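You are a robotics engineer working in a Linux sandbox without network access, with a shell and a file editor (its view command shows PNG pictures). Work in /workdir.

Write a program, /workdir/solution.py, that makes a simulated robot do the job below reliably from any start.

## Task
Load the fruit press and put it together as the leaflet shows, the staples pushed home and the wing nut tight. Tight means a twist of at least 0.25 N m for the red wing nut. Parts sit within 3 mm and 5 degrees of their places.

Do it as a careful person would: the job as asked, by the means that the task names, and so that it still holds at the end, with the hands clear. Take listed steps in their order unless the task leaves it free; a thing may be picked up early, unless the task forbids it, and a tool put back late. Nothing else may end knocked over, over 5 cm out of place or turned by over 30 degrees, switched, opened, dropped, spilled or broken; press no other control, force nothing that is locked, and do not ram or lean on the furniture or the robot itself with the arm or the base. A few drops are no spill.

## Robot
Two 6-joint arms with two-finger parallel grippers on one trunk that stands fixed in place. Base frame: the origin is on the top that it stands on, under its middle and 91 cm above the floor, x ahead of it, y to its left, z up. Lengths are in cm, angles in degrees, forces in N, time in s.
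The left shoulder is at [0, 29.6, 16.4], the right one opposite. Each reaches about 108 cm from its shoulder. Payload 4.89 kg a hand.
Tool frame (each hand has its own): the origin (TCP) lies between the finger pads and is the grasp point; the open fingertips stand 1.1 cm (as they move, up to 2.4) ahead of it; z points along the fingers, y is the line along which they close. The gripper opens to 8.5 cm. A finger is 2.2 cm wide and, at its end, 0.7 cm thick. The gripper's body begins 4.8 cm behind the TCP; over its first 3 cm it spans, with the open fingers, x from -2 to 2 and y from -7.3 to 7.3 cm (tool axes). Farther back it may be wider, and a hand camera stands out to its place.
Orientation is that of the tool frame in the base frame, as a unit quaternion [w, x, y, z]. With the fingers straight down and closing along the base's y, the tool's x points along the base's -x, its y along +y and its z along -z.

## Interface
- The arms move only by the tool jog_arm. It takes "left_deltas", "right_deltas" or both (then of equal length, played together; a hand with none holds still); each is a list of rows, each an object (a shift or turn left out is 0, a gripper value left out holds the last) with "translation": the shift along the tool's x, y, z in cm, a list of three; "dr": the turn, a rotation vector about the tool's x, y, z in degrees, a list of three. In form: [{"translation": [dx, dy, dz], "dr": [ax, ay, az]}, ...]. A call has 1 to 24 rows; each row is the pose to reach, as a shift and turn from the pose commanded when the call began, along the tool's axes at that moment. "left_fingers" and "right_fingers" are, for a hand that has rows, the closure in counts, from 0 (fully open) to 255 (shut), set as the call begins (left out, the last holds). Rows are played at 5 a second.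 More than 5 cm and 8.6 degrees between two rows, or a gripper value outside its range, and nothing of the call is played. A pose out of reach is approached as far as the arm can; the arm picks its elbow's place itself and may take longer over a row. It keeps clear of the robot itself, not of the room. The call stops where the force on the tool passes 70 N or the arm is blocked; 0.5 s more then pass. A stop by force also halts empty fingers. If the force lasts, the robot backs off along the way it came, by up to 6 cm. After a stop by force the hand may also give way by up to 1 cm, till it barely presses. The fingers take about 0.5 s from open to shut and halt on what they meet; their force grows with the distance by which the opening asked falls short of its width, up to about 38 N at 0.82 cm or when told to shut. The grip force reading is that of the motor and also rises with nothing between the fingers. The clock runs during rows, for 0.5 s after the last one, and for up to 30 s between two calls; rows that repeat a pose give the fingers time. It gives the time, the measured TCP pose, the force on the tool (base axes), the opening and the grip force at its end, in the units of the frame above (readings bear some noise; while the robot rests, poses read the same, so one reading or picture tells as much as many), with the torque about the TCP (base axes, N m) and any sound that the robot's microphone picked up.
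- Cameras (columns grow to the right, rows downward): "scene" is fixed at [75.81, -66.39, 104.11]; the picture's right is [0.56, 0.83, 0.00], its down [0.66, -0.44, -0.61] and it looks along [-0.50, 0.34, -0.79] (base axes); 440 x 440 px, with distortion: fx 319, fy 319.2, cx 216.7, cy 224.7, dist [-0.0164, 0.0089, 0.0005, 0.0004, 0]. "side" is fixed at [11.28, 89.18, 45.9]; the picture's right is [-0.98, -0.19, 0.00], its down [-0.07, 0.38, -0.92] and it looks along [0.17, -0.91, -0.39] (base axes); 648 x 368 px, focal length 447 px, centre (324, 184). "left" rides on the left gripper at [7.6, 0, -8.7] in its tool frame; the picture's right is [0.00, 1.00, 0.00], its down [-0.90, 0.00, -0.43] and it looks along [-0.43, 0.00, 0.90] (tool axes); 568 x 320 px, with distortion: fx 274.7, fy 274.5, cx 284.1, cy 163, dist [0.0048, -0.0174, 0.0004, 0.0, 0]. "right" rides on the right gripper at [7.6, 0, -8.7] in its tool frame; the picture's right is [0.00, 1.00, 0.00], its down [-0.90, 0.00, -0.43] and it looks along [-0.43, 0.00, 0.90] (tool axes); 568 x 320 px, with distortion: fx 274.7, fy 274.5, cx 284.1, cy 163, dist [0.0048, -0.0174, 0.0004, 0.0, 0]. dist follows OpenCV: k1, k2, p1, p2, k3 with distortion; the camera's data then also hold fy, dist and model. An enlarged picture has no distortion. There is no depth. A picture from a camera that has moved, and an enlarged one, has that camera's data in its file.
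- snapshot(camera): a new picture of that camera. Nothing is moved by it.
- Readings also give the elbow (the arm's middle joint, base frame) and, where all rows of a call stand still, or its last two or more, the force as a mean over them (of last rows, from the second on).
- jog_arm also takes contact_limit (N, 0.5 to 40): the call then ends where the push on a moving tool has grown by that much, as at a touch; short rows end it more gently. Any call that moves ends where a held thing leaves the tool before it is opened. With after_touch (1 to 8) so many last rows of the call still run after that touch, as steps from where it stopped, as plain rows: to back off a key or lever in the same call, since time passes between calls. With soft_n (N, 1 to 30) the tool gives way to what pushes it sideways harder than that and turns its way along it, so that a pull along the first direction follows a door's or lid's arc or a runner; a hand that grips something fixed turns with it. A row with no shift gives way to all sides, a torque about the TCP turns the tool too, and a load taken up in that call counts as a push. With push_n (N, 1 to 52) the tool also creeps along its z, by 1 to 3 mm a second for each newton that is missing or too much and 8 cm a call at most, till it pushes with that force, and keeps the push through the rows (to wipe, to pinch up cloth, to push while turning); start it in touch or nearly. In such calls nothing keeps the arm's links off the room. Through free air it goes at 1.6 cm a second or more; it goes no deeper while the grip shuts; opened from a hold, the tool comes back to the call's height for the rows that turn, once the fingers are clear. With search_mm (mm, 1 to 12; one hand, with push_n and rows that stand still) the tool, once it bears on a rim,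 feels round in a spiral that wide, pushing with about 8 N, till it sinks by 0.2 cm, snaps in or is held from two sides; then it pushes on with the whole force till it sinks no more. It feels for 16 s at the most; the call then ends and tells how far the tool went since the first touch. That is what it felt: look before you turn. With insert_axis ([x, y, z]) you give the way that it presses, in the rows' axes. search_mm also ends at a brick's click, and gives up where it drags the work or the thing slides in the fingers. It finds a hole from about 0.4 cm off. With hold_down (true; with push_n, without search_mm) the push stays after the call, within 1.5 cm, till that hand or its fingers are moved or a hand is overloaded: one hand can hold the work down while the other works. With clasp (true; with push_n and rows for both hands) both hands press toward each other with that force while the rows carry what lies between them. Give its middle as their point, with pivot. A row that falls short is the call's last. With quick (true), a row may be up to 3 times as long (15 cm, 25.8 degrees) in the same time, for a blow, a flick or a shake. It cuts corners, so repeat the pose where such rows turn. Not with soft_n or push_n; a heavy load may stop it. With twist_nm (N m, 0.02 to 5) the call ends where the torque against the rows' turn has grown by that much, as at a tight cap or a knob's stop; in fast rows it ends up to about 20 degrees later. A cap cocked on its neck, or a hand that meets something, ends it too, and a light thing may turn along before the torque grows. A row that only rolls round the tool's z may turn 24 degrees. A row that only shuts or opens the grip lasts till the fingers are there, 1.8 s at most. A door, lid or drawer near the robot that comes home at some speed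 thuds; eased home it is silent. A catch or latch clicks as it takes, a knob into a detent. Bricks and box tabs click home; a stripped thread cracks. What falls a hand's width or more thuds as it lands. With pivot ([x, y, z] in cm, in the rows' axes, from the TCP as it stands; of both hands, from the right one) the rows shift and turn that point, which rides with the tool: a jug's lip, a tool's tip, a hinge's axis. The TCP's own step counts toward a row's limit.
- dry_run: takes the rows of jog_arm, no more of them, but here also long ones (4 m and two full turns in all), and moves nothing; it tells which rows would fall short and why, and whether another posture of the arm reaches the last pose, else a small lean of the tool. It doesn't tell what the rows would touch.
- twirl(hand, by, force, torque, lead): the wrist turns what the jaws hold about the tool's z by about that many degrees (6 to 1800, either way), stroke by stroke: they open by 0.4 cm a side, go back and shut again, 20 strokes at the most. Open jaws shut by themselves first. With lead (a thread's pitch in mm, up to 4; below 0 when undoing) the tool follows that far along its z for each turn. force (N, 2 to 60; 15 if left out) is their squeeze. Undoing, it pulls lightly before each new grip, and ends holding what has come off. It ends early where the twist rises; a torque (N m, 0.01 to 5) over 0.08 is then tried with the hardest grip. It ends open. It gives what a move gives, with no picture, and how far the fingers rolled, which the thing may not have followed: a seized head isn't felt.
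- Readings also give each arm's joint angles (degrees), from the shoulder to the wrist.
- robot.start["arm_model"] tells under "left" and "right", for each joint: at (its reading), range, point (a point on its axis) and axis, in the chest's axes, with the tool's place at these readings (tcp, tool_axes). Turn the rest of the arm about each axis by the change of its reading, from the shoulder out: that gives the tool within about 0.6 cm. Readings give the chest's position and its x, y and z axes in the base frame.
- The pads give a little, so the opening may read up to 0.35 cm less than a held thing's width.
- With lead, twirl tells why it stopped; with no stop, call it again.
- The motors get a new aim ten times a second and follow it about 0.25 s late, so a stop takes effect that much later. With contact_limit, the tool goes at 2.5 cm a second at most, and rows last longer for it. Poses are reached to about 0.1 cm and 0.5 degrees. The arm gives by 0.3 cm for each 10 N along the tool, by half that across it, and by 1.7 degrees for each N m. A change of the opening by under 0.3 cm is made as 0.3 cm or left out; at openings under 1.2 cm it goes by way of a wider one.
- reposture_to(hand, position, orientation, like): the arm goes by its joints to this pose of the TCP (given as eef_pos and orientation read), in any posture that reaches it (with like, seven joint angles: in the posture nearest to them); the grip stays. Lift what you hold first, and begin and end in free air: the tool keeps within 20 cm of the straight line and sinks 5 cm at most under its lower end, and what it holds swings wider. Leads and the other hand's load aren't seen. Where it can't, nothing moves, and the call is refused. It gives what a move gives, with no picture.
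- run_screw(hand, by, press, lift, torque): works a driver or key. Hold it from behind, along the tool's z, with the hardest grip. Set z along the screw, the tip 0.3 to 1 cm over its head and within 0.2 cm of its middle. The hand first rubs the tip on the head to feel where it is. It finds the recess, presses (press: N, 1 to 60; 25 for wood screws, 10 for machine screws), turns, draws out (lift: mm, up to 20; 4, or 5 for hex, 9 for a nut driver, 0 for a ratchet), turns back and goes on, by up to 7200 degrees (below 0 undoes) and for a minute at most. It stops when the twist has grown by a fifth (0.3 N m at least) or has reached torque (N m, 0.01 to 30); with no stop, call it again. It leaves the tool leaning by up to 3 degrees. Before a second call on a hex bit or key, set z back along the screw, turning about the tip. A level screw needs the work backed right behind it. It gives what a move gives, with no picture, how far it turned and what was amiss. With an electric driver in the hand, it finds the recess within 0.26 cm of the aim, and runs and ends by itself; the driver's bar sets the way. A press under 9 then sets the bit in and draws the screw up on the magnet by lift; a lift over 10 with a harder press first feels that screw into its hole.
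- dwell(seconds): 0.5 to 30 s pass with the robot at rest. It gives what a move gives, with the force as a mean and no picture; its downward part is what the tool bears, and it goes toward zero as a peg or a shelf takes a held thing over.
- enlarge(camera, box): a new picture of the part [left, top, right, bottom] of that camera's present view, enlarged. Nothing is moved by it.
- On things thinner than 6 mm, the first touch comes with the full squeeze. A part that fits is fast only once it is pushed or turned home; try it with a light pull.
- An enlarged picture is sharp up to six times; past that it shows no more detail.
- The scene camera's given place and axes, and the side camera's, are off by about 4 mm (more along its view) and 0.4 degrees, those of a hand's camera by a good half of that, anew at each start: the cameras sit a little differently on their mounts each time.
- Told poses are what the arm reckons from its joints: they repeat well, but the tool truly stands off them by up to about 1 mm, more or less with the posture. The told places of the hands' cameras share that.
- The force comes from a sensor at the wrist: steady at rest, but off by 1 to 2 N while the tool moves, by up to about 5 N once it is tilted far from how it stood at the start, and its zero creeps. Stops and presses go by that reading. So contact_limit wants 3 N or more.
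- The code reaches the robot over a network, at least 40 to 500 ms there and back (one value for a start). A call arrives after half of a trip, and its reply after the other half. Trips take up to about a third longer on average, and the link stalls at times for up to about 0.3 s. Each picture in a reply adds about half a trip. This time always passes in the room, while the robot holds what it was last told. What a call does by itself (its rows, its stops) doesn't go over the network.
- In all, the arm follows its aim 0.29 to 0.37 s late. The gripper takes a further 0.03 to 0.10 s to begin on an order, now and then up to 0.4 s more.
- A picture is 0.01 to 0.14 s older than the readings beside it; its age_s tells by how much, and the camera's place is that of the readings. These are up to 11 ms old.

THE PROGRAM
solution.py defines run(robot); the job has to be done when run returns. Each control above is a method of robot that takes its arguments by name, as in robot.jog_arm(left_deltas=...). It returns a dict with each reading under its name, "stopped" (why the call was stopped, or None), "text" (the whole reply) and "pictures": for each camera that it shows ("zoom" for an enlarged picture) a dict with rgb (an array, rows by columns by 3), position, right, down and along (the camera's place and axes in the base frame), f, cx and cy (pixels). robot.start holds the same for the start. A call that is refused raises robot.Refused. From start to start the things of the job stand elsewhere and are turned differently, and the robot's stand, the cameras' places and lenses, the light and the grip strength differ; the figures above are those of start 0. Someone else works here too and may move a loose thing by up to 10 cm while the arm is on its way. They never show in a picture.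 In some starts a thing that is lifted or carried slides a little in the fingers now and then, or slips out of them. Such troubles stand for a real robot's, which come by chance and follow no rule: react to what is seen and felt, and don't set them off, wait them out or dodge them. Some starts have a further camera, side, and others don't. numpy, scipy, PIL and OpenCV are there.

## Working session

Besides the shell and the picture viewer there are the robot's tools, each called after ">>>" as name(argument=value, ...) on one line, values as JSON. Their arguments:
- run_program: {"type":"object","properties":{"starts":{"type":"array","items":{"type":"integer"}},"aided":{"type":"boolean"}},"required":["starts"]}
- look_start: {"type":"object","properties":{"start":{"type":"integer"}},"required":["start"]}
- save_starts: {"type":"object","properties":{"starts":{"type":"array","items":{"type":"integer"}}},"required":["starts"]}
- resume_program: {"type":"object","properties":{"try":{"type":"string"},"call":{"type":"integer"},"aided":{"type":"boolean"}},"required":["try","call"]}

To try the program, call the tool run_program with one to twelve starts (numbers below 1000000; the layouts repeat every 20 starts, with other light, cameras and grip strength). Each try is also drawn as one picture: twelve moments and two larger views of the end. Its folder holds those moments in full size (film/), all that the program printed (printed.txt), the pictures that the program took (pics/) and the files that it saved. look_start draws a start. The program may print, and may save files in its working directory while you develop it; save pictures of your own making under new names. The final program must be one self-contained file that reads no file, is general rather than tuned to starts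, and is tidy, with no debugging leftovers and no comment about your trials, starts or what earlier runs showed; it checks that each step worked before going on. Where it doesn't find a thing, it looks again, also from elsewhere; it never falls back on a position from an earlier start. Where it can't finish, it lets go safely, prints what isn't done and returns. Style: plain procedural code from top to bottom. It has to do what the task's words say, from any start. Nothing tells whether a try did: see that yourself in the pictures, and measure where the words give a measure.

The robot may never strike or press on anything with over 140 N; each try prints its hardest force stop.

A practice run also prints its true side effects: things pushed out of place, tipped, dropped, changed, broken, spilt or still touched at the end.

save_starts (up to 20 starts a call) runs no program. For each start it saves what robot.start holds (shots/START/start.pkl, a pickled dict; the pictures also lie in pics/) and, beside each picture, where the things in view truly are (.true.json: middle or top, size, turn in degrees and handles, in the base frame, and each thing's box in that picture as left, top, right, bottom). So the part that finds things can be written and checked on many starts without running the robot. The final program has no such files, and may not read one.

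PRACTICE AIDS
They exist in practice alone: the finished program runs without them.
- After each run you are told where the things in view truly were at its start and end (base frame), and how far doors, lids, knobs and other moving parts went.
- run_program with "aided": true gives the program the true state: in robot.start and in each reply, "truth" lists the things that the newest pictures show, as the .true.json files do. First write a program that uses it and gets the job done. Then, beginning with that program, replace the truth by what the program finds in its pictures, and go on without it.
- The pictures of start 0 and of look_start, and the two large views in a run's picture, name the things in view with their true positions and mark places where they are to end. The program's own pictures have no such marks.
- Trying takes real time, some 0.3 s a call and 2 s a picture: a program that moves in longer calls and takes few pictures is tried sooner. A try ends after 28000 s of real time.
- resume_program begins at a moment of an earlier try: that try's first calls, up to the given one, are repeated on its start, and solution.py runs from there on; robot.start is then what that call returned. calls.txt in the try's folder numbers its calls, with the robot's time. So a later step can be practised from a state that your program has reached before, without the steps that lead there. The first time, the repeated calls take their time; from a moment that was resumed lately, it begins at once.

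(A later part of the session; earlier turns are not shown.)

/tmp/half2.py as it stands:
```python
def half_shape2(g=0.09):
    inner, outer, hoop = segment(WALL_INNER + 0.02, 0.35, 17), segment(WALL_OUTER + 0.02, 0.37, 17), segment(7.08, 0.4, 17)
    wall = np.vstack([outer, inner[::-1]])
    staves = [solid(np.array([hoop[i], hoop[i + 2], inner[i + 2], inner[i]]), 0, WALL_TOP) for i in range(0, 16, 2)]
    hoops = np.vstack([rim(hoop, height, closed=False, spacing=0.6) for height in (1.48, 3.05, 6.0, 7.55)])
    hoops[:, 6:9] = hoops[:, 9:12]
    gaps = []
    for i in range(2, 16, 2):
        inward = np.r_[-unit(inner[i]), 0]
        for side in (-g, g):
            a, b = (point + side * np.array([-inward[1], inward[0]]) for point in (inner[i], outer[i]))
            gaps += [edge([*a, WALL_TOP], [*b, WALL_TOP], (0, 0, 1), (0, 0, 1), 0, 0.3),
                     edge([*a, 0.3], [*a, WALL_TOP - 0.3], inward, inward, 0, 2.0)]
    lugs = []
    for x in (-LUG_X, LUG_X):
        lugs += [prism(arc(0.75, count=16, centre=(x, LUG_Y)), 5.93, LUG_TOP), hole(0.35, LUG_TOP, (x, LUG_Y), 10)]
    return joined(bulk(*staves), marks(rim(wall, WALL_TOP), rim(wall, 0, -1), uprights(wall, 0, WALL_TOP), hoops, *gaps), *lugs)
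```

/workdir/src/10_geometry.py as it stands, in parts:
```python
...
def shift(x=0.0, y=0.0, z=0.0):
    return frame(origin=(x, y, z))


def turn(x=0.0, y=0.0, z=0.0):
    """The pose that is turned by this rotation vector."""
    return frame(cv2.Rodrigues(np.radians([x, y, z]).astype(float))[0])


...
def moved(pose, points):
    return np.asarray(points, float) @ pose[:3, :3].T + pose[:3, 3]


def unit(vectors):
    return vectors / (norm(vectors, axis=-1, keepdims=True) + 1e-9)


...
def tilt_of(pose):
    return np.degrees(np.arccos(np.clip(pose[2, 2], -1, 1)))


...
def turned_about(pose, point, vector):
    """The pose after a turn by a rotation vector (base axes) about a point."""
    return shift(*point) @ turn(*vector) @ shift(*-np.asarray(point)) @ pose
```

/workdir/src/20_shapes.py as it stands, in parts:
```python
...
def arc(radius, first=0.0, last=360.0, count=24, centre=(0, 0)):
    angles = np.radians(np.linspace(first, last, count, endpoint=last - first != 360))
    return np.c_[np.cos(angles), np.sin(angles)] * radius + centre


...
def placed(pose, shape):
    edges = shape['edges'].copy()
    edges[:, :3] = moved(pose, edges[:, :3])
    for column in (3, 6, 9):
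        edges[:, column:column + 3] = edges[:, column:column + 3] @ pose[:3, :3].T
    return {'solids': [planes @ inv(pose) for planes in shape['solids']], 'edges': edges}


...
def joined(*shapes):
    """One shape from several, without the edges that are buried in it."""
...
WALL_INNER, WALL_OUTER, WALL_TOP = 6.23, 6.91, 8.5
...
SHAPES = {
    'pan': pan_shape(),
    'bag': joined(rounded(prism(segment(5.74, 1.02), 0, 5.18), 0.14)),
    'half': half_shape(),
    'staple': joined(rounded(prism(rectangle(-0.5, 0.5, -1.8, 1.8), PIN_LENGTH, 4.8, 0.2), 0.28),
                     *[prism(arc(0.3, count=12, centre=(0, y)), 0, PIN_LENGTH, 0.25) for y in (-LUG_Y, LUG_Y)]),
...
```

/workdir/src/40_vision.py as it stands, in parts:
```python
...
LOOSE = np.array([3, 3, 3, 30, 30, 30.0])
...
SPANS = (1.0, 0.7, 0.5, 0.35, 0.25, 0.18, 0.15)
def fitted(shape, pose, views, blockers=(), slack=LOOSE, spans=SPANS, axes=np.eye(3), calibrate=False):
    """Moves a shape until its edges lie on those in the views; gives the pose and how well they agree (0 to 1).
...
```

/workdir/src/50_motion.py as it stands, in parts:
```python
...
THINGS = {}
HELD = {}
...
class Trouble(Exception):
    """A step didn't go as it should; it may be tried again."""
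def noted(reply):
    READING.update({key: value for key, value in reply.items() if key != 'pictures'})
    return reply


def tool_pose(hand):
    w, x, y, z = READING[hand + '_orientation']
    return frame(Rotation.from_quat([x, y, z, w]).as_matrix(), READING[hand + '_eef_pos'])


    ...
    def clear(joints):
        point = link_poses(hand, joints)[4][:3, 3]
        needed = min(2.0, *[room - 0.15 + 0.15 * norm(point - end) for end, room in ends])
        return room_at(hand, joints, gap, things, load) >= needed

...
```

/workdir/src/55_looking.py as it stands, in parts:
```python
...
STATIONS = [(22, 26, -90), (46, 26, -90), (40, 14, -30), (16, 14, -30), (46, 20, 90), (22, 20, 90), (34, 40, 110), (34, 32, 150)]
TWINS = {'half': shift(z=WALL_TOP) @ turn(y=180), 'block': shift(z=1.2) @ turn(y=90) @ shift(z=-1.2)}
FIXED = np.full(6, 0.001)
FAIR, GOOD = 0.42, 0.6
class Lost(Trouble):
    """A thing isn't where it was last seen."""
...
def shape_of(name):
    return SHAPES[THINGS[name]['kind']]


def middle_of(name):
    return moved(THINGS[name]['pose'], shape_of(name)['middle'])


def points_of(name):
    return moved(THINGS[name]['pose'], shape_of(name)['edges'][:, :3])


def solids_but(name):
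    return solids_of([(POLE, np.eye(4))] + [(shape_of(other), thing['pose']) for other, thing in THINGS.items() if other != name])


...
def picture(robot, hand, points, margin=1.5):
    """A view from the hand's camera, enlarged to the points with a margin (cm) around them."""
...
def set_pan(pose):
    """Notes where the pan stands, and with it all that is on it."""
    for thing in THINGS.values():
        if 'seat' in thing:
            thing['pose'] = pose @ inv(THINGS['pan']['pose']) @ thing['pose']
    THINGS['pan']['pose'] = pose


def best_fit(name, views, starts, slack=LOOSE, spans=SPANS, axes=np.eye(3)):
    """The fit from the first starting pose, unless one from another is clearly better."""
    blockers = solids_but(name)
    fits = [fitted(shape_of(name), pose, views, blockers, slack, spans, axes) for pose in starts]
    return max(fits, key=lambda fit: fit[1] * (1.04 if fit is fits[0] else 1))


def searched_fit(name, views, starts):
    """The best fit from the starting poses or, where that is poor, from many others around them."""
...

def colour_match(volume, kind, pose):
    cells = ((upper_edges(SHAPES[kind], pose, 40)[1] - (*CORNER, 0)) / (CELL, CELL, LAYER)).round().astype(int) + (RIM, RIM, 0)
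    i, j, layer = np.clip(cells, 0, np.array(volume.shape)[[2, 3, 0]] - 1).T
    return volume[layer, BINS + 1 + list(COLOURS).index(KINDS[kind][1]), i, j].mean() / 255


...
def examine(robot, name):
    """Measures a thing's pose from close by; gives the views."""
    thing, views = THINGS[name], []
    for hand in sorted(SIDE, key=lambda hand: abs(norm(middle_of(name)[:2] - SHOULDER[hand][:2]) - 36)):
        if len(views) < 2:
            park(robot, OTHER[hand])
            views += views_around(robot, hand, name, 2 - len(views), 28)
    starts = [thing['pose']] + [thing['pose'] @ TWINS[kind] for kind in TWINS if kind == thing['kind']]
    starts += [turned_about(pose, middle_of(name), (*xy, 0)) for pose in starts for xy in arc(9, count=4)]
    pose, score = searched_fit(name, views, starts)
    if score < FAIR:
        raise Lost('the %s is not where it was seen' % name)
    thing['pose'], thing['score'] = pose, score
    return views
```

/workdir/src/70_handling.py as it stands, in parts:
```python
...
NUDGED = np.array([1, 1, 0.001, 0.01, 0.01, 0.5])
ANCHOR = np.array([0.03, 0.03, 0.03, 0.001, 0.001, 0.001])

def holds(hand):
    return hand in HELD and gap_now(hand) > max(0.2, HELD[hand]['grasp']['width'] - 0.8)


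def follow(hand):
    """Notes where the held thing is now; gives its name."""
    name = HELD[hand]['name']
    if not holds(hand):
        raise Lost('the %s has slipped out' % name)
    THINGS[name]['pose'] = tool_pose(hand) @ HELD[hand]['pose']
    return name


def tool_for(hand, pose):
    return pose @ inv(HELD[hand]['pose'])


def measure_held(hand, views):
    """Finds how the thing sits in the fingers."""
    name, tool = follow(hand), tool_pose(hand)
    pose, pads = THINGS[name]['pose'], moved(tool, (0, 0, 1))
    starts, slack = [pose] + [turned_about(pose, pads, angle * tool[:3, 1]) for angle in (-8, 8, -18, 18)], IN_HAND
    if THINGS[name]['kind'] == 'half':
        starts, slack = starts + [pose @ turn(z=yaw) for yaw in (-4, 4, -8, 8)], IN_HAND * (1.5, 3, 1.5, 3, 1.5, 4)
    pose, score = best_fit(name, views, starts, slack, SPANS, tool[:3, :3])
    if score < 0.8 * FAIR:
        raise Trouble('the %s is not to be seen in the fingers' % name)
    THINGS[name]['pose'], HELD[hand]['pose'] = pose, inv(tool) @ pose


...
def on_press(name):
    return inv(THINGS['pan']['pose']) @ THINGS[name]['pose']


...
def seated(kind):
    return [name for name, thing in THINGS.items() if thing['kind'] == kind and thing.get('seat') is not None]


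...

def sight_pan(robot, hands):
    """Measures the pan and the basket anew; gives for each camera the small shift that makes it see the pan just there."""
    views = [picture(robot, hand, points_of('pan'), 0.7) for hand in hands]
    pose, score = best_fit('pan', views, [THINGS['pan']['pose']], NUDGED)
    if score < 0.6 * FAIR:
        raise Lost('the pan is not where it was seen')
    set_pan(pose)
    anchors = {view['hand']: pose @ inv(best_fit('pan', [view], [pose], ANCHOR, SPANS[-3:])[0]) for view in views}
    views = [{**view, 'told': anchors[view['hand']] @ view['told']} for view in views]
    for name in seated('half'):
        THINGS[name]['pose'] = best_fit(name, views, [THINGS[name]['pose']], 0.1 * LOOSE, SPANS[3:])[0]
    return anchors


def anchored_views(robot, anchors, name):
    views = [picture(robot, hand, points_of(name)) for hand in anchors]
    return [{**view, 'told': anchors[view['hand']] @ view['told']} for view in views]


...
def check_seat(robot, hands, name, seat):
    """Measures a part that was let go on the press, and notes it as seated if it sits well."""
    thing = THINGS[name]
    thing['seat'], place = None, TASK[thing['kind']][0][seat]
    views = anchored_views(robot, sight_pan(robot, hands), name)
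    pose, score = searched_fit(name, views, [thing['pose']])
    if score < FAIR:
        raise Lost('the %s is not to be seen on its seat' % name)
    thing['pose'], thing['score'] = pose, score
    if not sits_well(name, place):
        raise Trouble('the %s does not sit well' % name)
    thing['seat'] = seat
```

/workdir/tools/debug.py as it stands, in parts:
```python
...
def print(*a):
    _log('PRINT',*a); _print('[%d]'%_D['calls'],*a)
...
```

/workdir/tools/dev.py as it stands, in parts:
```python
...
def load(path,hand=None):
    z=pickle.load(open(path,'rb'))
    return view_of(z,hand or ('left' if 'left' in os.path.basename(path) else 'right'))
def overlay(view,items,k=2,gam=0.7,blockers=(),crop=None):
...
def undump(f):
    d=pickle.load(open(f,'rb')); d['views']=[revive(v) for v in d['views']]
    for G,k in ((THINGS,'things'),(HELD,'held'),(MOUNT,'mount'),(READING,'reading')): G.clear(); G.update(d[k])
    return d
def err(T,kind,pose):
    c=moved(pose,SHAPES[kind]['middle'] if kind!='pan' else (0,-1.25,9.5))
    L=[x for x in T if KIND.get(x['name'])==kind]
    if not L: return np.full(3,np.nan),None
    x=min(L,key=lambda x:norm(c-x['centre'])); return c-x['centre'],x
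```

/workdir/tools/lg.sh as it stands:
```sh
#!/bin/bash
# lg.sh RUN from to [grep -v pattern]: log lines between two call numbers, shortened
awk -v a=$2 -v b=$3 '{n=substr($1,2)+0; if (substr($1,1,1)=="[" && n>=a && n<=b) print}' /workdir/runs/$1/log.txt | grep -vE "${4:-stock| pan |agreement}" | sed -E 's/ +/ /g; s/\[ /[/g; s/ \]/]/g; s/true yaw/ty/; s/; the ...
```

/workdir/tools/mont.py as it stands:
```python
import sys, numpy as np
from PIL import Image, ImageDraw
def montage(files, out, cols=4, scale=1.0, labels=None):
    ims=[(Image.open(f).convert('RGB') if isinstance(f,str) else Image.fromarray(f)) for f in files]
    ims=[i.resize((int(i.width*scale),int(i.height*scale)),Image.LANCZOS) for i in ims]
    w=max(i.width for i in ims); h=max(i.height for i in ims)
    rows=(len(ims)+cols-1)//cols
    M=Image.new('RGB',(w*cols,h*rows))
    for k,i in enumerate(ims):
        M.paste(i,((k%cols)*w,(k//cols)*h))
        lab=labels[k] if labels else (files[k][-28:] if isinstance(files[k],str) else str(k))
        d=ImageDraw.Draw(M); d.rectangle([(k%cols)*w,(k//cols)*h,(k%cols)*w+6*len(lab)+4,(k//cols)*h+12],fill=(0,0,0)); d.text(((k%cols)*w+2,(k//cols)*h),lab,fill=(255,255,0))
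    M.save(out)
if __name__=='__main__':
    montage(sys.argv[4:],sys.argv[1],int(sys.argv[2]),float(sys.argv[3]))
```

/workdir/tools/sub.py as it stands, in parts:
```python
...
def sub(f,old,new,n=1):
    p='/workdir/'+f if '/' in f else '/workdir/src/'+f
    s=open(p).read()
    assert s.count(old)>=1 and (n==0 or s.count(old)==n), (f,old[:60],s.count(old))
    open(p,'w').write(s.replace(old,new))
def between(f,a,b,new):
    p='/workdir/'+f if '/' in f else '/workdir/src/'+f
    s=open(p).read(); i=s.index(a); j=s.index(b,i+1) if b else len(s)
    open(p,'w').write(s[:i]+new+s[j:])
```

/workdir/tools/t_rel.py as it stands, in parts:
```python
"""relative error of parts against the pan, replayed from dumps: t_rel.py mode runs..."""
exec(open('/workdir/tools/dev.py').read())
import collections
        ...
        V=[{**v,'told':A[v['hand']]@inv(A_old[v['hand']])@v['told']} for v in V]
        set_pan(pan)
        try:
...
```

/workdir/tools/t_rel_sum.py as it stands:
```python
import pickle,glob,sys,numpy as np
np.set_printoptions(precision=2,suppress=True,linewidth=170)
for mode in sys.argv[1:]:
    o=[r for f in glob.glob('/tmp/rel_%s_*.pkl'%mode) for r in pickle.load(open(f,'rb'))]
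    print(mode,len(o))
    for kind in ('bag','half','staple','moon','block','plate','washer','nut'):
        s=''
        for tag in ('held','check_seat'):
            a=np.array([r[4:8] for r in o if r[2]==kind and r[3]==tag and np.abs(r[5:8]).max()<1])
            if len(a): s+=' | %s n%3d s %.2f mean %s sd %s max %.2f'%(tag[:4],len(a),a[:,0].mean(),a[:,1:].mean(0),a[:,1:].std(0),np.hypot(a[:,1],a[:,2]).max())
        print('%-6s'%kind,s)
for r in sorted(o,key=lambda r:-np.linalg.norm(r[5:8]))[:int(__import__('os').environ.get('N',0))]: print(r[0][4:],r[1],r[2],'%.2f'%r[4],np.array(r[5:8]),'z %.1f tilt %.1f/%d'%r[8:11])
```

View /workdir/v/a.png

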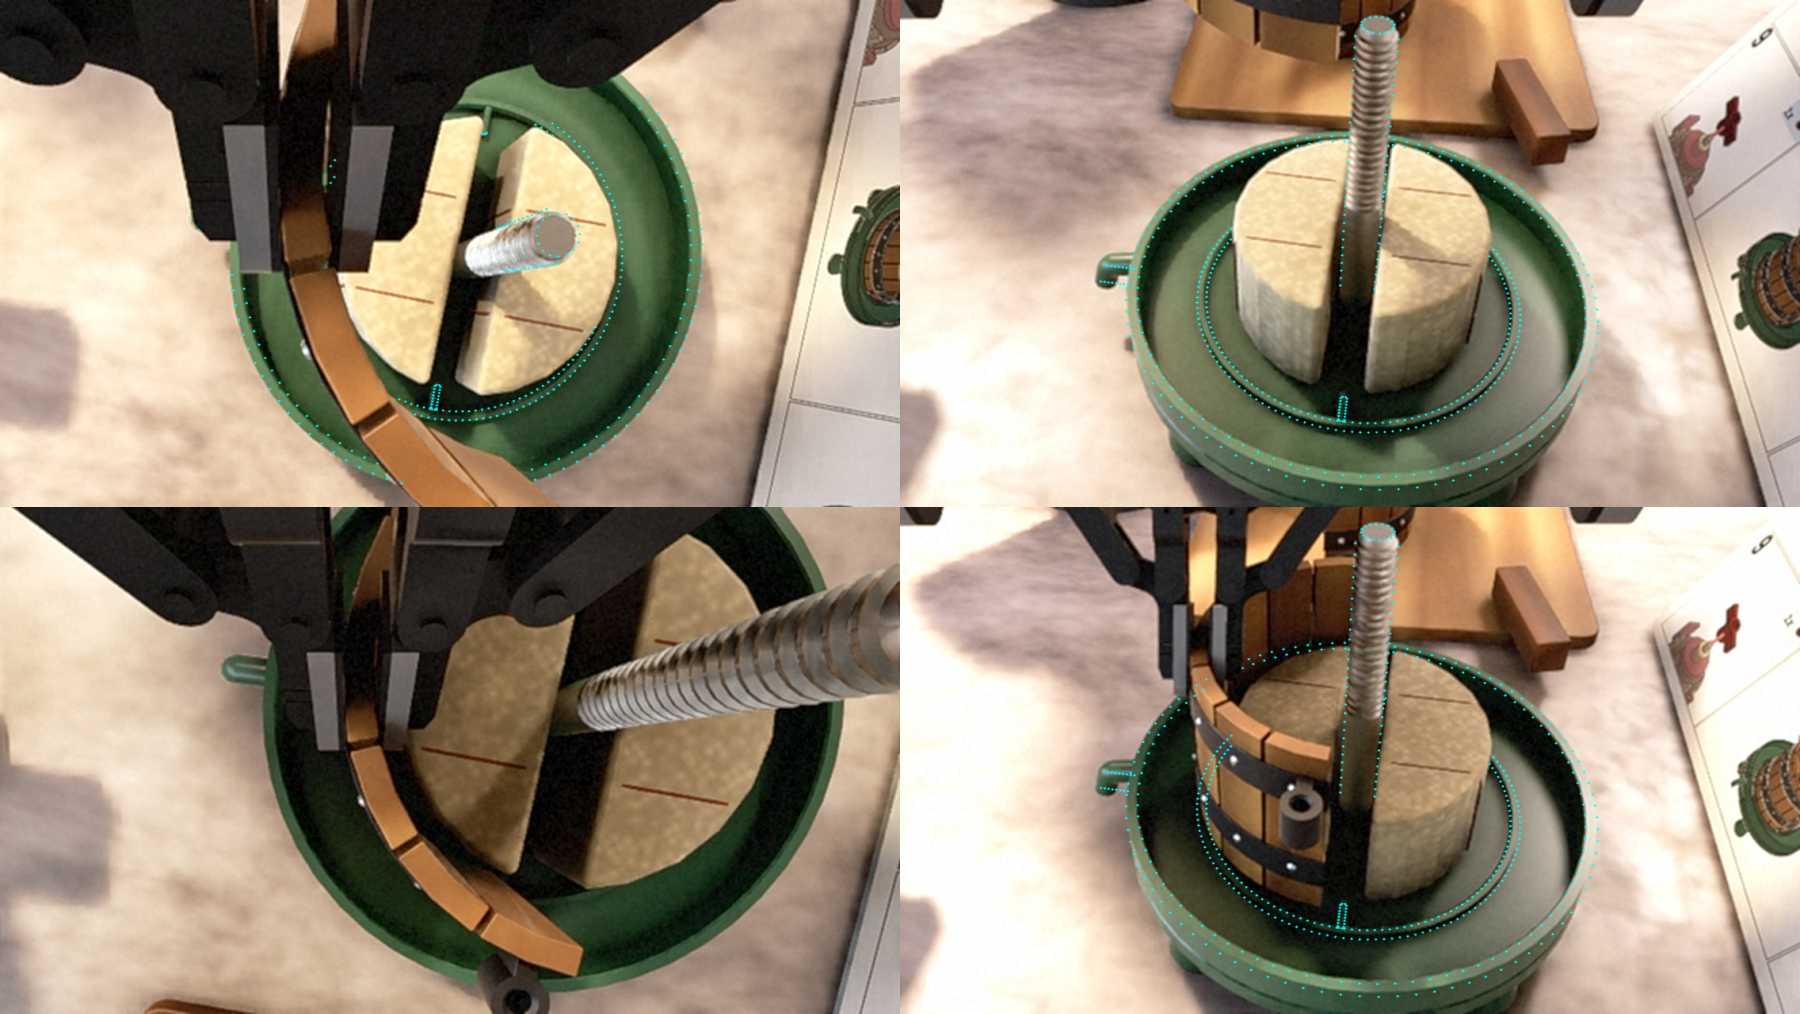

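```bash
cd /workdir; cat > /tmp/variant.py <<'E'
def new_anchors(V):
    for h,g in HELD.items(): THINGS[g['name']]['pose']=tool_pose(h)@g['pose']
    pose,score=best_fit('pan',V,[THINGS['pan']['pose']],NUDGED)
    fits=[best_fit('pan',[v],[pose],np.array([.15,.15,.08,.001,.001,.001]),SPANS[2:])[0] for v in V]
    pose=shift(*(fits[0]-pose)[:2,3])@pose
    return pose,{v['hand']:pose@inv(f) for v,f in zip(V,fits)}
if mode=='gap':
    exec(open('/tmp/half2.py').read()); SHAPES['half']=half_shape2(0.08)
E
export OMP_NUM_THREADS=1 OPENBLAS_NUM_THREADS=1; R="011_start24 011_start26 011_start31 011_start37 011_start39 011_start20"
(python3 tools/t_rel.py gap $R) & (python3 tools/t_rel.py new $R); wait; python3 tools/t_rel_sum.py gap | grep half;  N=24 python3 tools/t_rel_sum.py new | grep -v start20
```

```text
half    | held n 35 s 0.72 mean [ 0.01 -0.05 -0.01] sd [0.04 0.05 0.05] max 0.17 | chec n  8 s 0.71 mean [ 0.02 -0.04 -0.08] sd [0.05 0.05 0.03] max 0.13
new 231
bag     | held n 39 s 0.71 mean [ 0.    0.02 -0.01] sd [0.08 0.06 0.06] max 0.25 | chec n 13 s 0.77 mean [-0.01  0.01 -0.03] sd [0.03 0.05 0.03] max 0.12
half    | held n 35 s 0.73 mean [ 0.02 -0.04 -0.02] sd [0.05 0.05 0.05] max 0.18 | chec n  8 s 0.71 mean [ 0.02 -0.04 -0.08] sd [0.05 0.06 0.04] max 0.13
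staple  | held n 18 s 0.73 mean [-0.01  0.04  0.01] sd [0.05 0.06 0.05] max 0.17 | chec n  9 s 0.79 mean [-0.01  0.01 -0.05] sd [0.04 0.03 0.05] max 0.08
moon    | held n 24 s 0.76 mean [ 0.   -0.    0.01] sd [0.07 0.05 0.05] max 0.14 | chec n  8 s 0.82 mean [ 0.03 -0.   -0.05] sd [0.08 0.02 0.03] max 0.19
block   | held n 24 s 0.72 mean [ 0.   -0.01 -0.01] sd [0.05 0.13 0.06] max 0.41 | chec n  8 s 0.76 mean [-0.01  0.02 -0.04] sd [0.08 0.06 0.05] max 0.12
plate   | held n  9 s 0.76 mean [ 0.04 -0.   -0.08] sd [0.07 0.06 0.05] max 0.17 | chec n  3 s 0.77 mean [ 0.01  0.02 -0.09] sd [0.04 0.03 0.02] max 0.08
washer  | held n  9 s 0.72 mean [-0.02  0.13 -0.1 ] sd [0.04 0.11 0.09] max 0.26 | chec n  3 s 0.77 mean [-0.01  0.1  -0.1 ] sd [0.03 0.13 0.12] max 0.25
nut     | held n  6 s 0.71 mean [-0.01  0.02 -0.02] sd [0.05 0.05 0.05] max 0.12 | chec n  3 s 0.75 mean [-0.02  0.03 -0.05] sd [0.03 0.09 0.05] max 0.12
start24 f575_held block 0.65 [ 0.09 -0.4   0.11] z 21.5 tilt 17.2/16
start24 f586_held block 0.62 [ 0.09 -0.29 -0.21] z 13.2 tilt 0.9/1
start37 f606_check_seat washer 0.75 [-0.05  0.24 -0.26] z 16.7 tilt 2.8/0
start37 f600_held washer 0.67 [-0.07  0.25 -0.25] z 17.0 tilt 0.6/1
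start37 f595_held washer 0.72 [-0.    0.26 -0.19] z 19.9 tilt 0.5/0
start37 f589_held washer 0.71 [-0.06  0.25 -0.16] z 21.8 tilt 0.2/1
start37 f094_held bag 0.72 [-0.17  0.18  0.12] z 6.7 tilt 1.0/0
start26 f120_held bag 0.57 [ 0.19 -0.06 -0.16] z 24.3 tilt 0.4/1
start24 f581_held block 0.67 [-0.   -0.23 -0.09] z 14.4 tilt 0.2/2
start37 f089_held bag 0.74 [-0.15  0.17  0.09] z 7.6 tilt 0.7/0
start37 f467_held block 0.78 [0.02 0.2  0.04] z 14.4 tilt 0.2/1
start24 f656_held plate 0.81 [ 0.15 -0.09 -0.1 ] z 22.8 tilt 0.5/1
```

```bash
cd /workdir; cat > /tmp/variant.py <<'E'
def new_anchors(V):
    for h,g in HELD.items(): THINGS[g['name']]['pose']=tool_pose(h)@g['pose']
    pose,score=best_fit('pan',V,[THINGS['pan']['pose']],NUDGED)
    sl=np.array([.2,.2,.1,.001,.001,.001]) if mode=='a' else np.array([.2,.2,.1,.15,.15,.001])
    starts=[pose]+[shift(*xy)@pose for xy in arc(0.2,count=4)]
    fits=[best_fit('pan',[v],starts,sl,SPANS[2:])[0] for v in V]
    pose=shift(*(moved(fits[0],(0,0,9))-moved(pose,(0,0,9)))[:2])@pose
    return pose,{v['hand']:pose@inv(f) for v,f in zip(V,fits)}
E
export OMP_NUM_THREADS=1 OPENBLAS_NUM_THREADS=1; R="011_start24 011_start26 011_start31 011_start37 011_start39 011_start20"
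(python3 tools/t_rel.py a $R) & (python3 tools/t_rel.py b $R); wait; N=20 python3 tools/t_rel_sum.py a | grep -v start20;  N=20 python3 tools/t_rel_sum.py b | grep -v start20
```

```text
a 231
bag     | held n 39 s 0.71 mean [ 0.01  0.02 -0.02] sd [0.07 0.05 0.05] max 0.20 | chec n 13 s 0.77 mean [-0.01  0.01 -0.03] sd [0.03 0.05 0.03] max 0.12
half    | held n 35 s 0.73 mean [ 0.02 -0.04 -0.02] sd [0.05 0.05 0.05] max 0.18 | chec n  8 s 0.71 mean [ 0.02 -0.03 -0.09] sd [0.05 0.05 0.04] max 0.12
staple  | held n 18 s 0.73 mean [-0.01  0.04  0.01] sd [0.05 0.06 0.05] max 0.16 | chec n  9 s 0.79 mean [-0.01  0.01 -0.05] sd [0.04 0.03 0.05] max 0.07
moon    | held n 24 s 0.76 mean [0. 0. 0.] sd [0.05 0.06 0.05] max 0.13 | chec n  8 s 0.82 mean [ 0.03 -0.   -0.05] sd [0.08 0.02 0.03] max 0.20
block   | held n 24 s 0.72 mean [ 0. -0. -0.] sd [0.05 0.14 0.07] max 0.40 | chec n  8 s 0.76 mean [-0.01  0.04 -0.03] sd [0.08 0.08 0.06] max 0.21
plate   | held n  9 s 0.76 mean [ 0.04 -0.   -0.08] sd [0.07 0.06 0.04] max 0.18 | chec n  3 s 0.77 mean [ 0.01  0.02 -0.08] sd [0.04 0.03 0.02] max 0.07
washer  | held n  9 s 0.74 mean [ 0.    0.08 -0.06] sd [0.04 0.06 0.05] max 0.15 | chec n  3 s 0.79 mean [ 0.01  0.05 -0.04] sd [0.02 0.08 0.04] max 0.12
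nut     | held n  6 s 0.70 mean [-0.02  0.03 -0.01] sd [0.04 0.07 0.05] max 0.13 | chec n  3 s 0.75 mean [-0.02  0.03 -0.04] sd [0.03 0.09 0.04] max 0.12
start24 f575_held block 0.65 [ 0.09 -0.39  0.13] z 21.5 tilt 17.2/16
start24 f586_held block 0.62 [ 0.09 -0.29 -0.2 ] z 13.2 tilt 0.9/1
start26 f120_held bag 0.54 [ 0.19 -0.07 -0.17] z 24.3 tilt 0.3/1
start24 f581_held block 0.66 [ 0.   -0.23 -0.08] z 14.4 tilt 0.1/2
start37 f478_check_seat block 0.77 [0.05 0.2  0.05] z 13.2 tilt 0.6/0
start37 f461_held block 0.80 [0.01 0.21 0.  ] z 22.8 tilt 0.6/1
start37 f467_held block 0.78 [0.02 0.2  0.05] z 14.4 tilt 0.2/1
start39 f388_check_seat moon 0.83 [ 0.19  0.03 -0.03] z 10.6 tilt 0.3/0
b 231
bag     | held n 39 s 0.71 mean [ 0.01  0.02 -0.02] sd [0.07 0.05 0.05] max 0.27 | chec n 13 s 0.77 mean [-0.01  0.01 -0.03] sd [0.03 0.05 0.03] max 0.11
half    | held n 35 s 0.73 mean [ 0.02 -0.04 -0.02] sd [0.05 0.05 0.05] max 0.18 | chec n  8 s 0.71 mean [ 0.02 -0.04 -0.08] sd [0.05 0.05 0.04] max 0.13
staple  | held n 18 s 0.73 mean [-0.01  0.04  0.01] sd [0.05 0.06 0.05] max 0.16 | chec n  9 s 0.79 mean [-0.01  0.01 -0.05] sd [0.04 0.03 0.05] max 0.08
moon    | held n 24 s 0.76 mean [0. 0. 0.] sd [0.04 0.06 0.05] max 0.13 | chec n  8 s 0.83 mean [ 0.03 -0.   -0.05] sd [0.08 0.02 0.03] max 0.20
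block   | held n 24 s 0.72 mean [ 0. -0. -0.] sd [0.05 0.14 0.07] max 0.40 | chec n  8 s 0.76 mean [-0.01  0.02 -0.03] sd [0.07 0.09 0.06] max 0.21
plate   | held n  9 s 0.76 mean [ 0.04 -0.   -0.08] sd [0.07 0.06 0.04] max 0.17 | chec n  3 s 0.77 mean [ 0.01  0.01 -0.08] sd [0.04 0.03 0.02] max 0.07
washer  | held n  9 s 0.74 mean [ 0.    0.08 -0.06] sd [0.04 0.06 0.05] max 0.15 | chec n  3 s 0.79 mean [ 0.01  0.04 -0.04] sd [0.02 0.07 0.03] max 0.11
nut     | held n  6 s 0.70 mean [-0.02  0.03 -0.01] sd [0.04 0.07 0.05] max 0.13 | chec n  3 s 0.75 mean [-0.02  0.03 -0.04] sd [0.02 0.09 0.04] max 0.12
start24 f575_held block 0.66 [ 0.09 -0.39  0.13] z 21.5 tilt 17.2/16
start24 f586_held block 0.62 [ 0.08 -0.29 -0.2 ] z 13.2 tilt 0.9/1
start26 f120_held bag 0.61 [ 0.27 -0.05 -0.12] z 24.4 tilt 0.4/1
start24 f581_held block 0.67 [-0.   -0.23 -0.07] z 14.4 tilt 0.2/2
start37 f478_check_seat block 0.77 [0.05 0.21 0.05] z 13.2 tilt 0.6/0
start37 f461_held block 0.80 [0.   0.21 0.  ] z 22.8 tilt 0.6/1
start37 f467_held block 0.78 [0.02 0.2  0.05] z 14.4 tilt 0.2/1
start39 f388_check_seat moon 0.83 [ 0.19  0.03 -0.03] z 10.6 tilt 0.3/0
```

```bash
cd /workdir; cat > /tmp/p5.py <<'E'
exec(open('/workdir/tools/dev.py').read())
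for run in ['011_start24','011_start37','011_start31','011_start39']:
    s=run+': '
    for f in sorted(glob.glob('/workdir/runs/%s/f*check_seat.pkl'%run)):
        d=pickle.load(open(f,'rb')); THINGS.clear(); THINGS.update(d['things']); n=d['name']; m=middle_of(n)
        D=[unit(v['told'][:3,3]-m) for v in d['views']]
        s+=' %s %s'%(n.replace(' ',''),'%d'%np.degrees(np.arccos(D[0]@D[1])) if len(D)>1 else '-')
        if 'block' in n: s+='(%s)'%' '.join('%s az%d el%d'%(v['hand'][0],np.degrees(np.arctan2(x[1],x[0])),np.degrees(np.arcsin(x[2]))) for v,x in zip(d['views'],D))
    print(s)
E
python3 /tmp/p5.py
```

```text
011_start24:  bag1 98 bag2 90 half1 91 half2 51 staple1 53 staple1 48 staple2 81 moon1 45 moon2 83 block1 52(l az-173 el82 r az-80 el38) block1 121(r az3 el19 l az-179 el38) block2 124(r az-175 el16 l az0 el38) block2 88(l az-174 el49 r az-19 el39) plate 73 washer 73 nut 51
011_start37:  bag1 45 bag1 100 bag2 44 half1 50 half2 95 staple1 68 staple2 84 moon1 99 moon2 99 block1 92(l az-178 el48 r az0 el38) block2 53(l az0 el82 r az-99 el38) plate 57 washer 74 nut 62
011_start31:  bag1 98 bag2 91 half1 55 half2 91 staple1 83 staple2 65 moon1 99 moon2 42 block1 51(r az-1 el85 l az80 el38) block2 86(l az174 el49 r az-40 el38) plate 51 washer 64 nut 69
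011_start39:  bag1 97 bag2 91 half1 92 half2 92 staple1 92 staple2 81 moon1 54 moon2 99
```

```bash
cd /workdir; cat > /tmp/p6.py <<'E'
exec(open('/workdir/tools/dev.py').read()); mode='a'; exec(open('/tmp/variant.py').read())
ims=[]
for pf,f in [('011_start37/f476_sight_pan','011_start37/f478_check_seat'),('011_start24/f573_sight_pan','011_start24/f575_held')]:
    d=undump('/workdir/runs/%s.pkl'%pf); pan,A=new_anchors(d['views']); print({h:(a@pan-pan)[:3,3] for h,a in A.items()},err(d['truth'],'pan',pan)[0])
    d=undump('/workdir/runs/%s.pkl'%f); V=[{**v,'told':A[v['hand']]@v['told']} for v in d['views']]; n=d['name']
    if 'held' in f: measure_held(d['hand'],V); p=THINGS[n]['pose']
    else: p,s=searched_fit(n,V,d['starts'])
    e,t=err(d['truth'],'block',p); print(e,t['centre'],tilt_of(p),t['tilt'])
    ims.append(np.hstack([cv2.resize(overlay(v,[(SHAPES['block'],p)],k=2,blockers=solids_but(n)),(900,507),interpolation=cv2.INTER_AREA) for v in V]))
cv2.imwrite('/workdir/v/a.png',np.vstack(ims)[...,::-1])
E
python3 /tmp/p6.py
```

```text
{'left': array([-0.  ,  0.  ,  0.03]), 'right': array([-0.11, -0.06,  0.04])} [-0.26 -0.08  0.  ]
[-0.06 -0.12  0.04] [32.7, -1.0, 13.2] 0.585476433924786 0
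{'right': array([-0.  , -0.  ,  0.07]), 'left': array([-0.03,  0.07,  0.07])} [-0.12  0.09  0.  ]
[-0.49 -0.02  0.13] [37.8, 0.6, 21.4] 17.1701897619733 16
```

View /workdir/v/a.png

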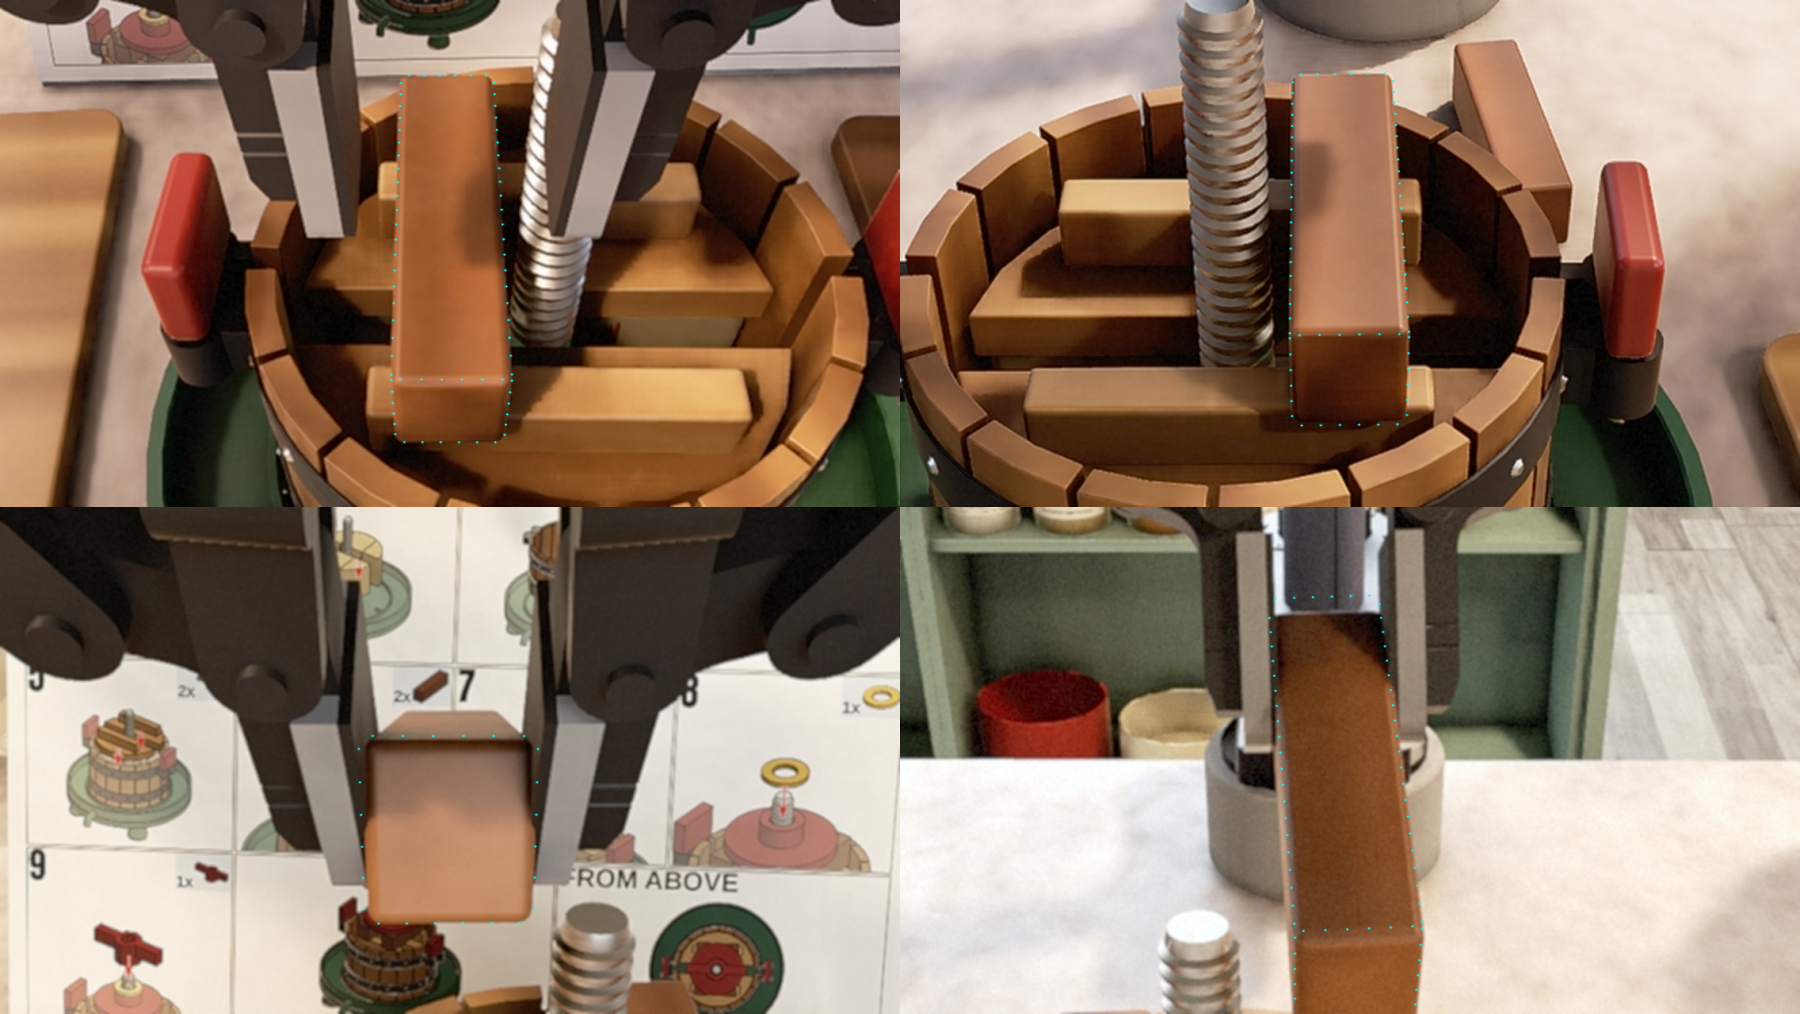

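```bash
cd /workdir; cat > /tmp/e1.py <<'E'
import sys; sys.path.insert(0,'/workdir/tools')
from sub import *
sub('50_motion.py','''if key != 'pictures'})
    return reply''','''if key != 'pictures'})
    for hand, held in HELD.items():
        THINGS[held['name']]['pose'] = tool_pose(hand) @ held['pose']
    return reply''')
sub('55_looking.py',"""TWINS = {'half': shift(z=WALL_TOP) @ turn(y=180), 'block': shift(z=1.2) @ turn(y=90) @ shift(z=-1.2)}
""","""
# Changes of pose after which a kind looks much the same, though it isn't.
TWINS = {'half': [flip @ turn(z=21.75 * staves) for flip in (turn(), shift(z=WALL_TOP) @ turn(y=180)) for staves in (0, 1, -1, 2, -2)][1:],
         'block': [turned_about(turn(), (0, 0, 1.2), (0, 90, 0))]}
""")
between('55_looking.py','def best_fit(','def colour_match','''def best_fit(name, views, starts, slack=LOOSE, spans=SPANS, axes=np.eye(3), shape=None):
    """The fit from the first starting pose, unless one from another is clearly better."""
    blockers = solids_but(name)
    fits = [fitted(shape or shape_of(name), pose, views, blockers, slack, spans, axes) for pose in starts]
    return max(fits, key=lambda fit: fit[1] * (1.02 if fit is fits[0] else 1))


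def searched_fit(name, views, start):
    """The best fit from around the starting pose; where that is poor, from many others farther off."""
    dice, middle, twins = np.random.default_rng(0), shape_of(name)['middle'], TWINS.get(THINGS[name]['kind'], [])
    pose, score = best_fit(name, views, [start] + [turned_about(start, moved(start, middle), (*xy, 0)) for xy in arc(9, count=4)])
    for spread in (0.3, 0.6, 1.0, 1.5):
        others = [shift(*dice.normal(size=3) * 1.2 * spread) @ turned_about(pose, moved(pose, middle), dice.normal(size=3) * 12 * spread)
                  for pose in ([pose] * 6 if spread < 0.5 else [start, pose] * 10)]
        pose, score = best_fit(name, views, [pose] + others)
        if twins and 'felt' not in THINGS[name]:
            pose, score = best_fit(name, views, [pose] + [pose @ twin for twin in twins])
        if score > GOOD:
            break
    return pose, score


''')
between('55_looking.py',"    starts = [thing['pose']] + [thing['pose'] @ TWINS","    if score < FAIR:\n        raise Lost('the %s is not where","    pose, score = searched_fit(name, views, thing['pose'])\n")
sub('70_handling.py',"searched_fit(name, views, [thing['pose']])","searched_fit(name, views, thing['pose'])")
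sub('70_handling.py',"ANCHOR = np.array([0.03, 0.03, 0.03, 0.001, 0.001, 0.001])","ANCHOR = np.array([0.2, 0.2, 0.1, 0.001, 0.001, 0.001])")
between('70_handling.py','def follow(','def tool_for','''def held_name(hand):
    if not holds(hand):
        raise Lost('the %s has slipped out' % HELD[hand]['name'])
    return HELD[hand]['name']


''')
for f in ('70_handling.py','80_job.py'): sub(f,'follow(hand)','held_name(hand)',0)
between('70_handling.py',"    pose, score = best_fit(name, views, starts, slack, SPANS, tool[:3, :3])","    if score < 0.8 * FAIR:\n        raise Trouble('the %s is not to be seen in","""    pose, score = best_fit(name, views, starts, slack, SPANS, tool[:3, :3])
    starts = [pose] + [shift(*tool[:3, :3] @ (x, 0, z)) @ pose for x, z in arc(0.5, count=6)]
    pose, score = best_fit(name, views, starts, slack, SPANS[2:], tool[:3, :3])
""")
between('70_handling.py','def sight_pan(','def anchored_views','''def anchors_in(views):
    """Measures the press anew, as the first view shows it; gives for each camera the shift that makes it see the press just there."""
    press = joined(SHAPES['pan'], *[placed(on_press(name), SHAPES['half']) for name in seated('half')])
    pose, score = best_fit('pan', views, [THINGS['pan']['pose']], NUDGED, shape=press)
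    if score < 0.6 * FAIR:
        raise Lost('the pan is not where it was seen')
    starts = [pose] + [shift(*xy) @ pose for xy in arc(0.2, count=4)]
    fits = [best_fit('pan', [view], starts, ANCHOR, SPANS[2:], shape=press)[0] for view in views]
    set_pan(shift(*(fits[0] - pose)[:2, 3]) @ pose)
    return {view['hand']: THINGS['pan']['pose'] @ inv(fit) for view, fit in zip(views, fits)}


def sight_pan(robot, hands):
    """Looks at the press with these hands' cameras, and gives their anchors. The basket may shift until it is locked."""
    views = [picture(robot, hand, points_of('pan'), 0.7) for hand in hands]
    anchors = anchors_in(views)
    views = [{**view, 'told': anchors[view['hand']] @ view['told']} for view in views]
    for name in seated('half') if not seated('moon') else []:
        THINGS[name]['pose'] = best_fit(name, views, [THINGS[name]['pose']], 0.1 * LOOSE, SPANS[3:])[0]
    return anchors


''')
E
python3 /tmp/e1.py; cat > /tmp/variant.py <<'E'
def new_anchors(V):
    for h,g in HELD.items(): THINGS[g['name']]['pose']=tool_pose(h)@g['pose']
    A=anchors_in(V); return THINGS['pan']['pose'],A
_sf=searched_fit
def searched_fit(n,V,starts): return _sf(n,V,starts[0])
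E
sed -i "s/        set_pan(pan)/        set_pan(pan)\n        for h,g in HELD.items(): THINGS[g['name']]['pose']=tool_pose(h)@g['pose']/" tools/t_rel.py
export OMP_NUM_THREADS=1 OPENBLAS_NUM_THREADS=1; rm /tmp/rel_*
time ( (python3 tools/t_rel.py c 011_start24 011_start26 011_start20) & (python3 tools/t_rel.py c 011_start31 011_start37 011_start39); wait); N=20 python3 tools/t_rel_sum.py c
```

```text
c 231
bag     | held n 39 s 0.72 mean [ 0.01  0.02 -0.02] sd [0.07 0.05 0.05] max 0.22 | chec n 13 s 0.78 mean [-0.01  0.01 -0.03] sd [0.03 0.05 0.03] max 0.12
half    | held n 35 s 0.73 mean [ 0.01 -0.04 -0.03] sd [0.05 0.05 0.05] max 0.20 | chec n 11 s 0.72 mean [ 0.03 -0.02 -0.1 ] sd [0.06 0.04 0.03] max 0.12
staple  | held n 18 s 0.74 mean [-0.02  0.05  0.02] sd [0.06 0.05 0.07] max 0.18 | chec n  9 s 0.80 mean [-0.01  0.02 -0.07] sd [0.06 0.06 0.08] max 0.16
moon    | held n 24 s 0.77 mean [0.02 0.01 0.01] sd [0.06 0.05 0.06] max 0.16 | chec n  8 s 0.83 mean [ 0.01  0.01 -0.05] sd [0.08 0.04 0.04] max 0.16
block   | held n 24 s 0.74 mean [-0.01  0.01  0.  ] sd [0.04 0.08 0.06] max 0.15 | chec n  8 s 0.76 mean [ 0.    0.05 -0.01] sd [0.07 0.08 0.05] max 0.21
plate   | held n  9 s 0.77 mean [ 0.03  0.01 -0.03] sd [0.06 0.06 0.07] max 0.14 | chec n  3 s 0.77 mean [ 0.    0.02 -0.06] sd [0.05 0.02 0.03] max 0.07
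washer  | held n  9 s 0.74 mean [-0.01  0.08 -0.07] sd [0.03 0.12 0.07] max 0.24 | chec n  3 s 0.78 mean [-0.01  0.08 -0.07] sd [0.01 0.16 0.11] max 0.24
nut     | held n  6 s 0.73 mean [-0.01  0.03 -0.03] sd [0.02 0.11 0.08] max 0.25 | chec n  3 s 0.74 mean [-0.03 -0.   -0.06] sd [0.04 0.09 0.03] max 0.13
start20 f302_held half 0.40 [ 1.41  0.39 -0.2 ] z 9.3 tilt 1.1/0
start20 f217_held half 0.59 [ 1.41  0.21 -0.03] z 9.6 tilt 0.5/1
start20 f307_held half 0.42 [ 1.39  0.3  -0.1 ] z 8.4 tilt 1.8/2
start20 f264_held half 0.43 [ 1.37  0.33 -0.17] z 8.3 tilt 2.1/3
start20 f211_held half 0.58 [ 1.38  0.28 -0.05] z 25.7 tilt 0.1/0
start20 f222_held half 0.57 [1.38 0.2  0.  ] z 8.5 tilt 2.1/2
start20 f296_held half 0.48 [1.35 0.25 0.01] z 25.8 tilt 0.3/1
start20 f253_held half 0.50 [ 1.34  0.3  -0.02] z 25.7 tilt 0.3/1
start20 f259_held half 0.42 [ 1.32  0.27 -0.15] z 9.3 tilt 0.1/0
start37 f606_check_seat washer 0.77 [-0.02  0.24 -0.23] z 16.8 tilt 1.0/0
start37 f600_held washer 0.73 [-0.03  0.22 -0.22] z 17.1 tilt 0.6/1
start37 f630_held nut 0.75 [-0.05  0.24 -0.17] z 23.2 tilt 0.3/0
start37 f595_held washer 0.73 [ 0.03  0.24 -0.16] z 19.9 tilt 0.6/0
start37 f304_check_seat staple 0.82 [ 0.08  0.14 -0.24] z 11.5 tilt 0.8/0
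start26 f120_held bag 0.69 [ 0.22  0.02 -0.1 ] z 24.4 tilt 0.4/1
start31 f366_held moon 0.80 [ 0.14 -0.07  0.16] z 23.1 tilt 0.6/0
start37 f478_check_seat block 0.77 [ 0.05  0.21 -0.01] z 13.2 tilt 0.6/0
start37 f288_held staple 0.72 [0.08 0.17 0.1 ] z 24.2 tilt 0.8/1
start37 f083_held bag 0.70 [-0.1   0.15  0.1 ] z 24.2 tilt 2.4/2
start37 f241_held half 0.75 [-0.18 -0.08  0.01] z 25.7 tilt 0.4/0
real	2m28.233s
user	3m23.990s
sys	0m0.792s
```

```bash
cd /workdir; tools/lg.sh 011_start39 385 420 | cut -c1-170; ls runs/011_start39/*.pkl | tail -12 | tr '\n' ' '; python3 - <<'E'
import cv2,glob
f=sorted(glob.glob('/workdir/runs/011_start39/d*_ex_block*.jpg'))[0]; a=cv2.imread(f)
b=cv2.imread(sorted(glob.glob('/workdir/runs/011_start39/film/*'))[-1]); print(b.shape)
import numpy as np
b=cv2.resize(b,(int(b.shape[1]*320/b.shape[0]),320))
cv2.imwrite('/workdir/v/a.png',np.hstack([a,b]))
E
```

```text
[388 821s] seat moon 2 0.83 off 0.22 -0.04 0.6 [-0.17 0.09 9.18] [32.39 4.68 10.55] yaw 92.5 tilt 0.3 | err [-0.01 0.08 -0.05] ty 93 tilt 0
[390 828s] === state block 1
[396 846s] examine block 1 2 0.87 [19. 35.83 1.11] yaw 5.9 tilt 0.8 | err [0. 0.03 -0.09] ty -174 tilt 0
[396 846s] detour block 1 None
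[396 846s] PRINT there is no way to take the block 1
[396 846s] === state block 1
[400 854s] examine block 1 2 0.83 [19.04 35.83 1.19] yaw 5.6 tilt 0.8 | err [0.04 0.03 -0.01] ty -174 tilt 0
[400 854s] detour block 1 None
[400 854s] PRINT there is no way to take the block 1
[400 854s] === state block 1
[404 862s] examine block 1 2 0.87 [19. 35.83 1.12] yaw 6.0 tilt 0.6 | err [0. 0.03 -0.08] ty -174 tilt 0
[404 862s] detour block 1 None
[404 862s] PRINT there is no way to take the block 1
[404 862s] === state block 1
[408 870s] examine block 1 2 0.83 [19.04 35.81 1.18] yaw 5.6 tilt 0.8 | err [0.04 0.01 -0.02] ty -174 tilt 0
[408 870s] detour block 1 None
[408 870s] PRINT there is no way to take the block 1
[408 870s] PRINT left undone from the block on
[408 870s] cpu 99
runs/011_start39/state220.pkl runs/011_start39/state261.pkl runs/011_start39/state303.pkl runs/011_start39/state343.pkl runs/011_start39/state390.pkl runs/011_start39/state396.pkl runs/011_start39/state400.pkl runs/011_start39/state404.pkl runs/011_start39/state59.pkl runs/011_start39/state98.pkl runs/011_start39/survey34.pkl runs/011_start39/survey59.pkl (400, 640, 3)
```

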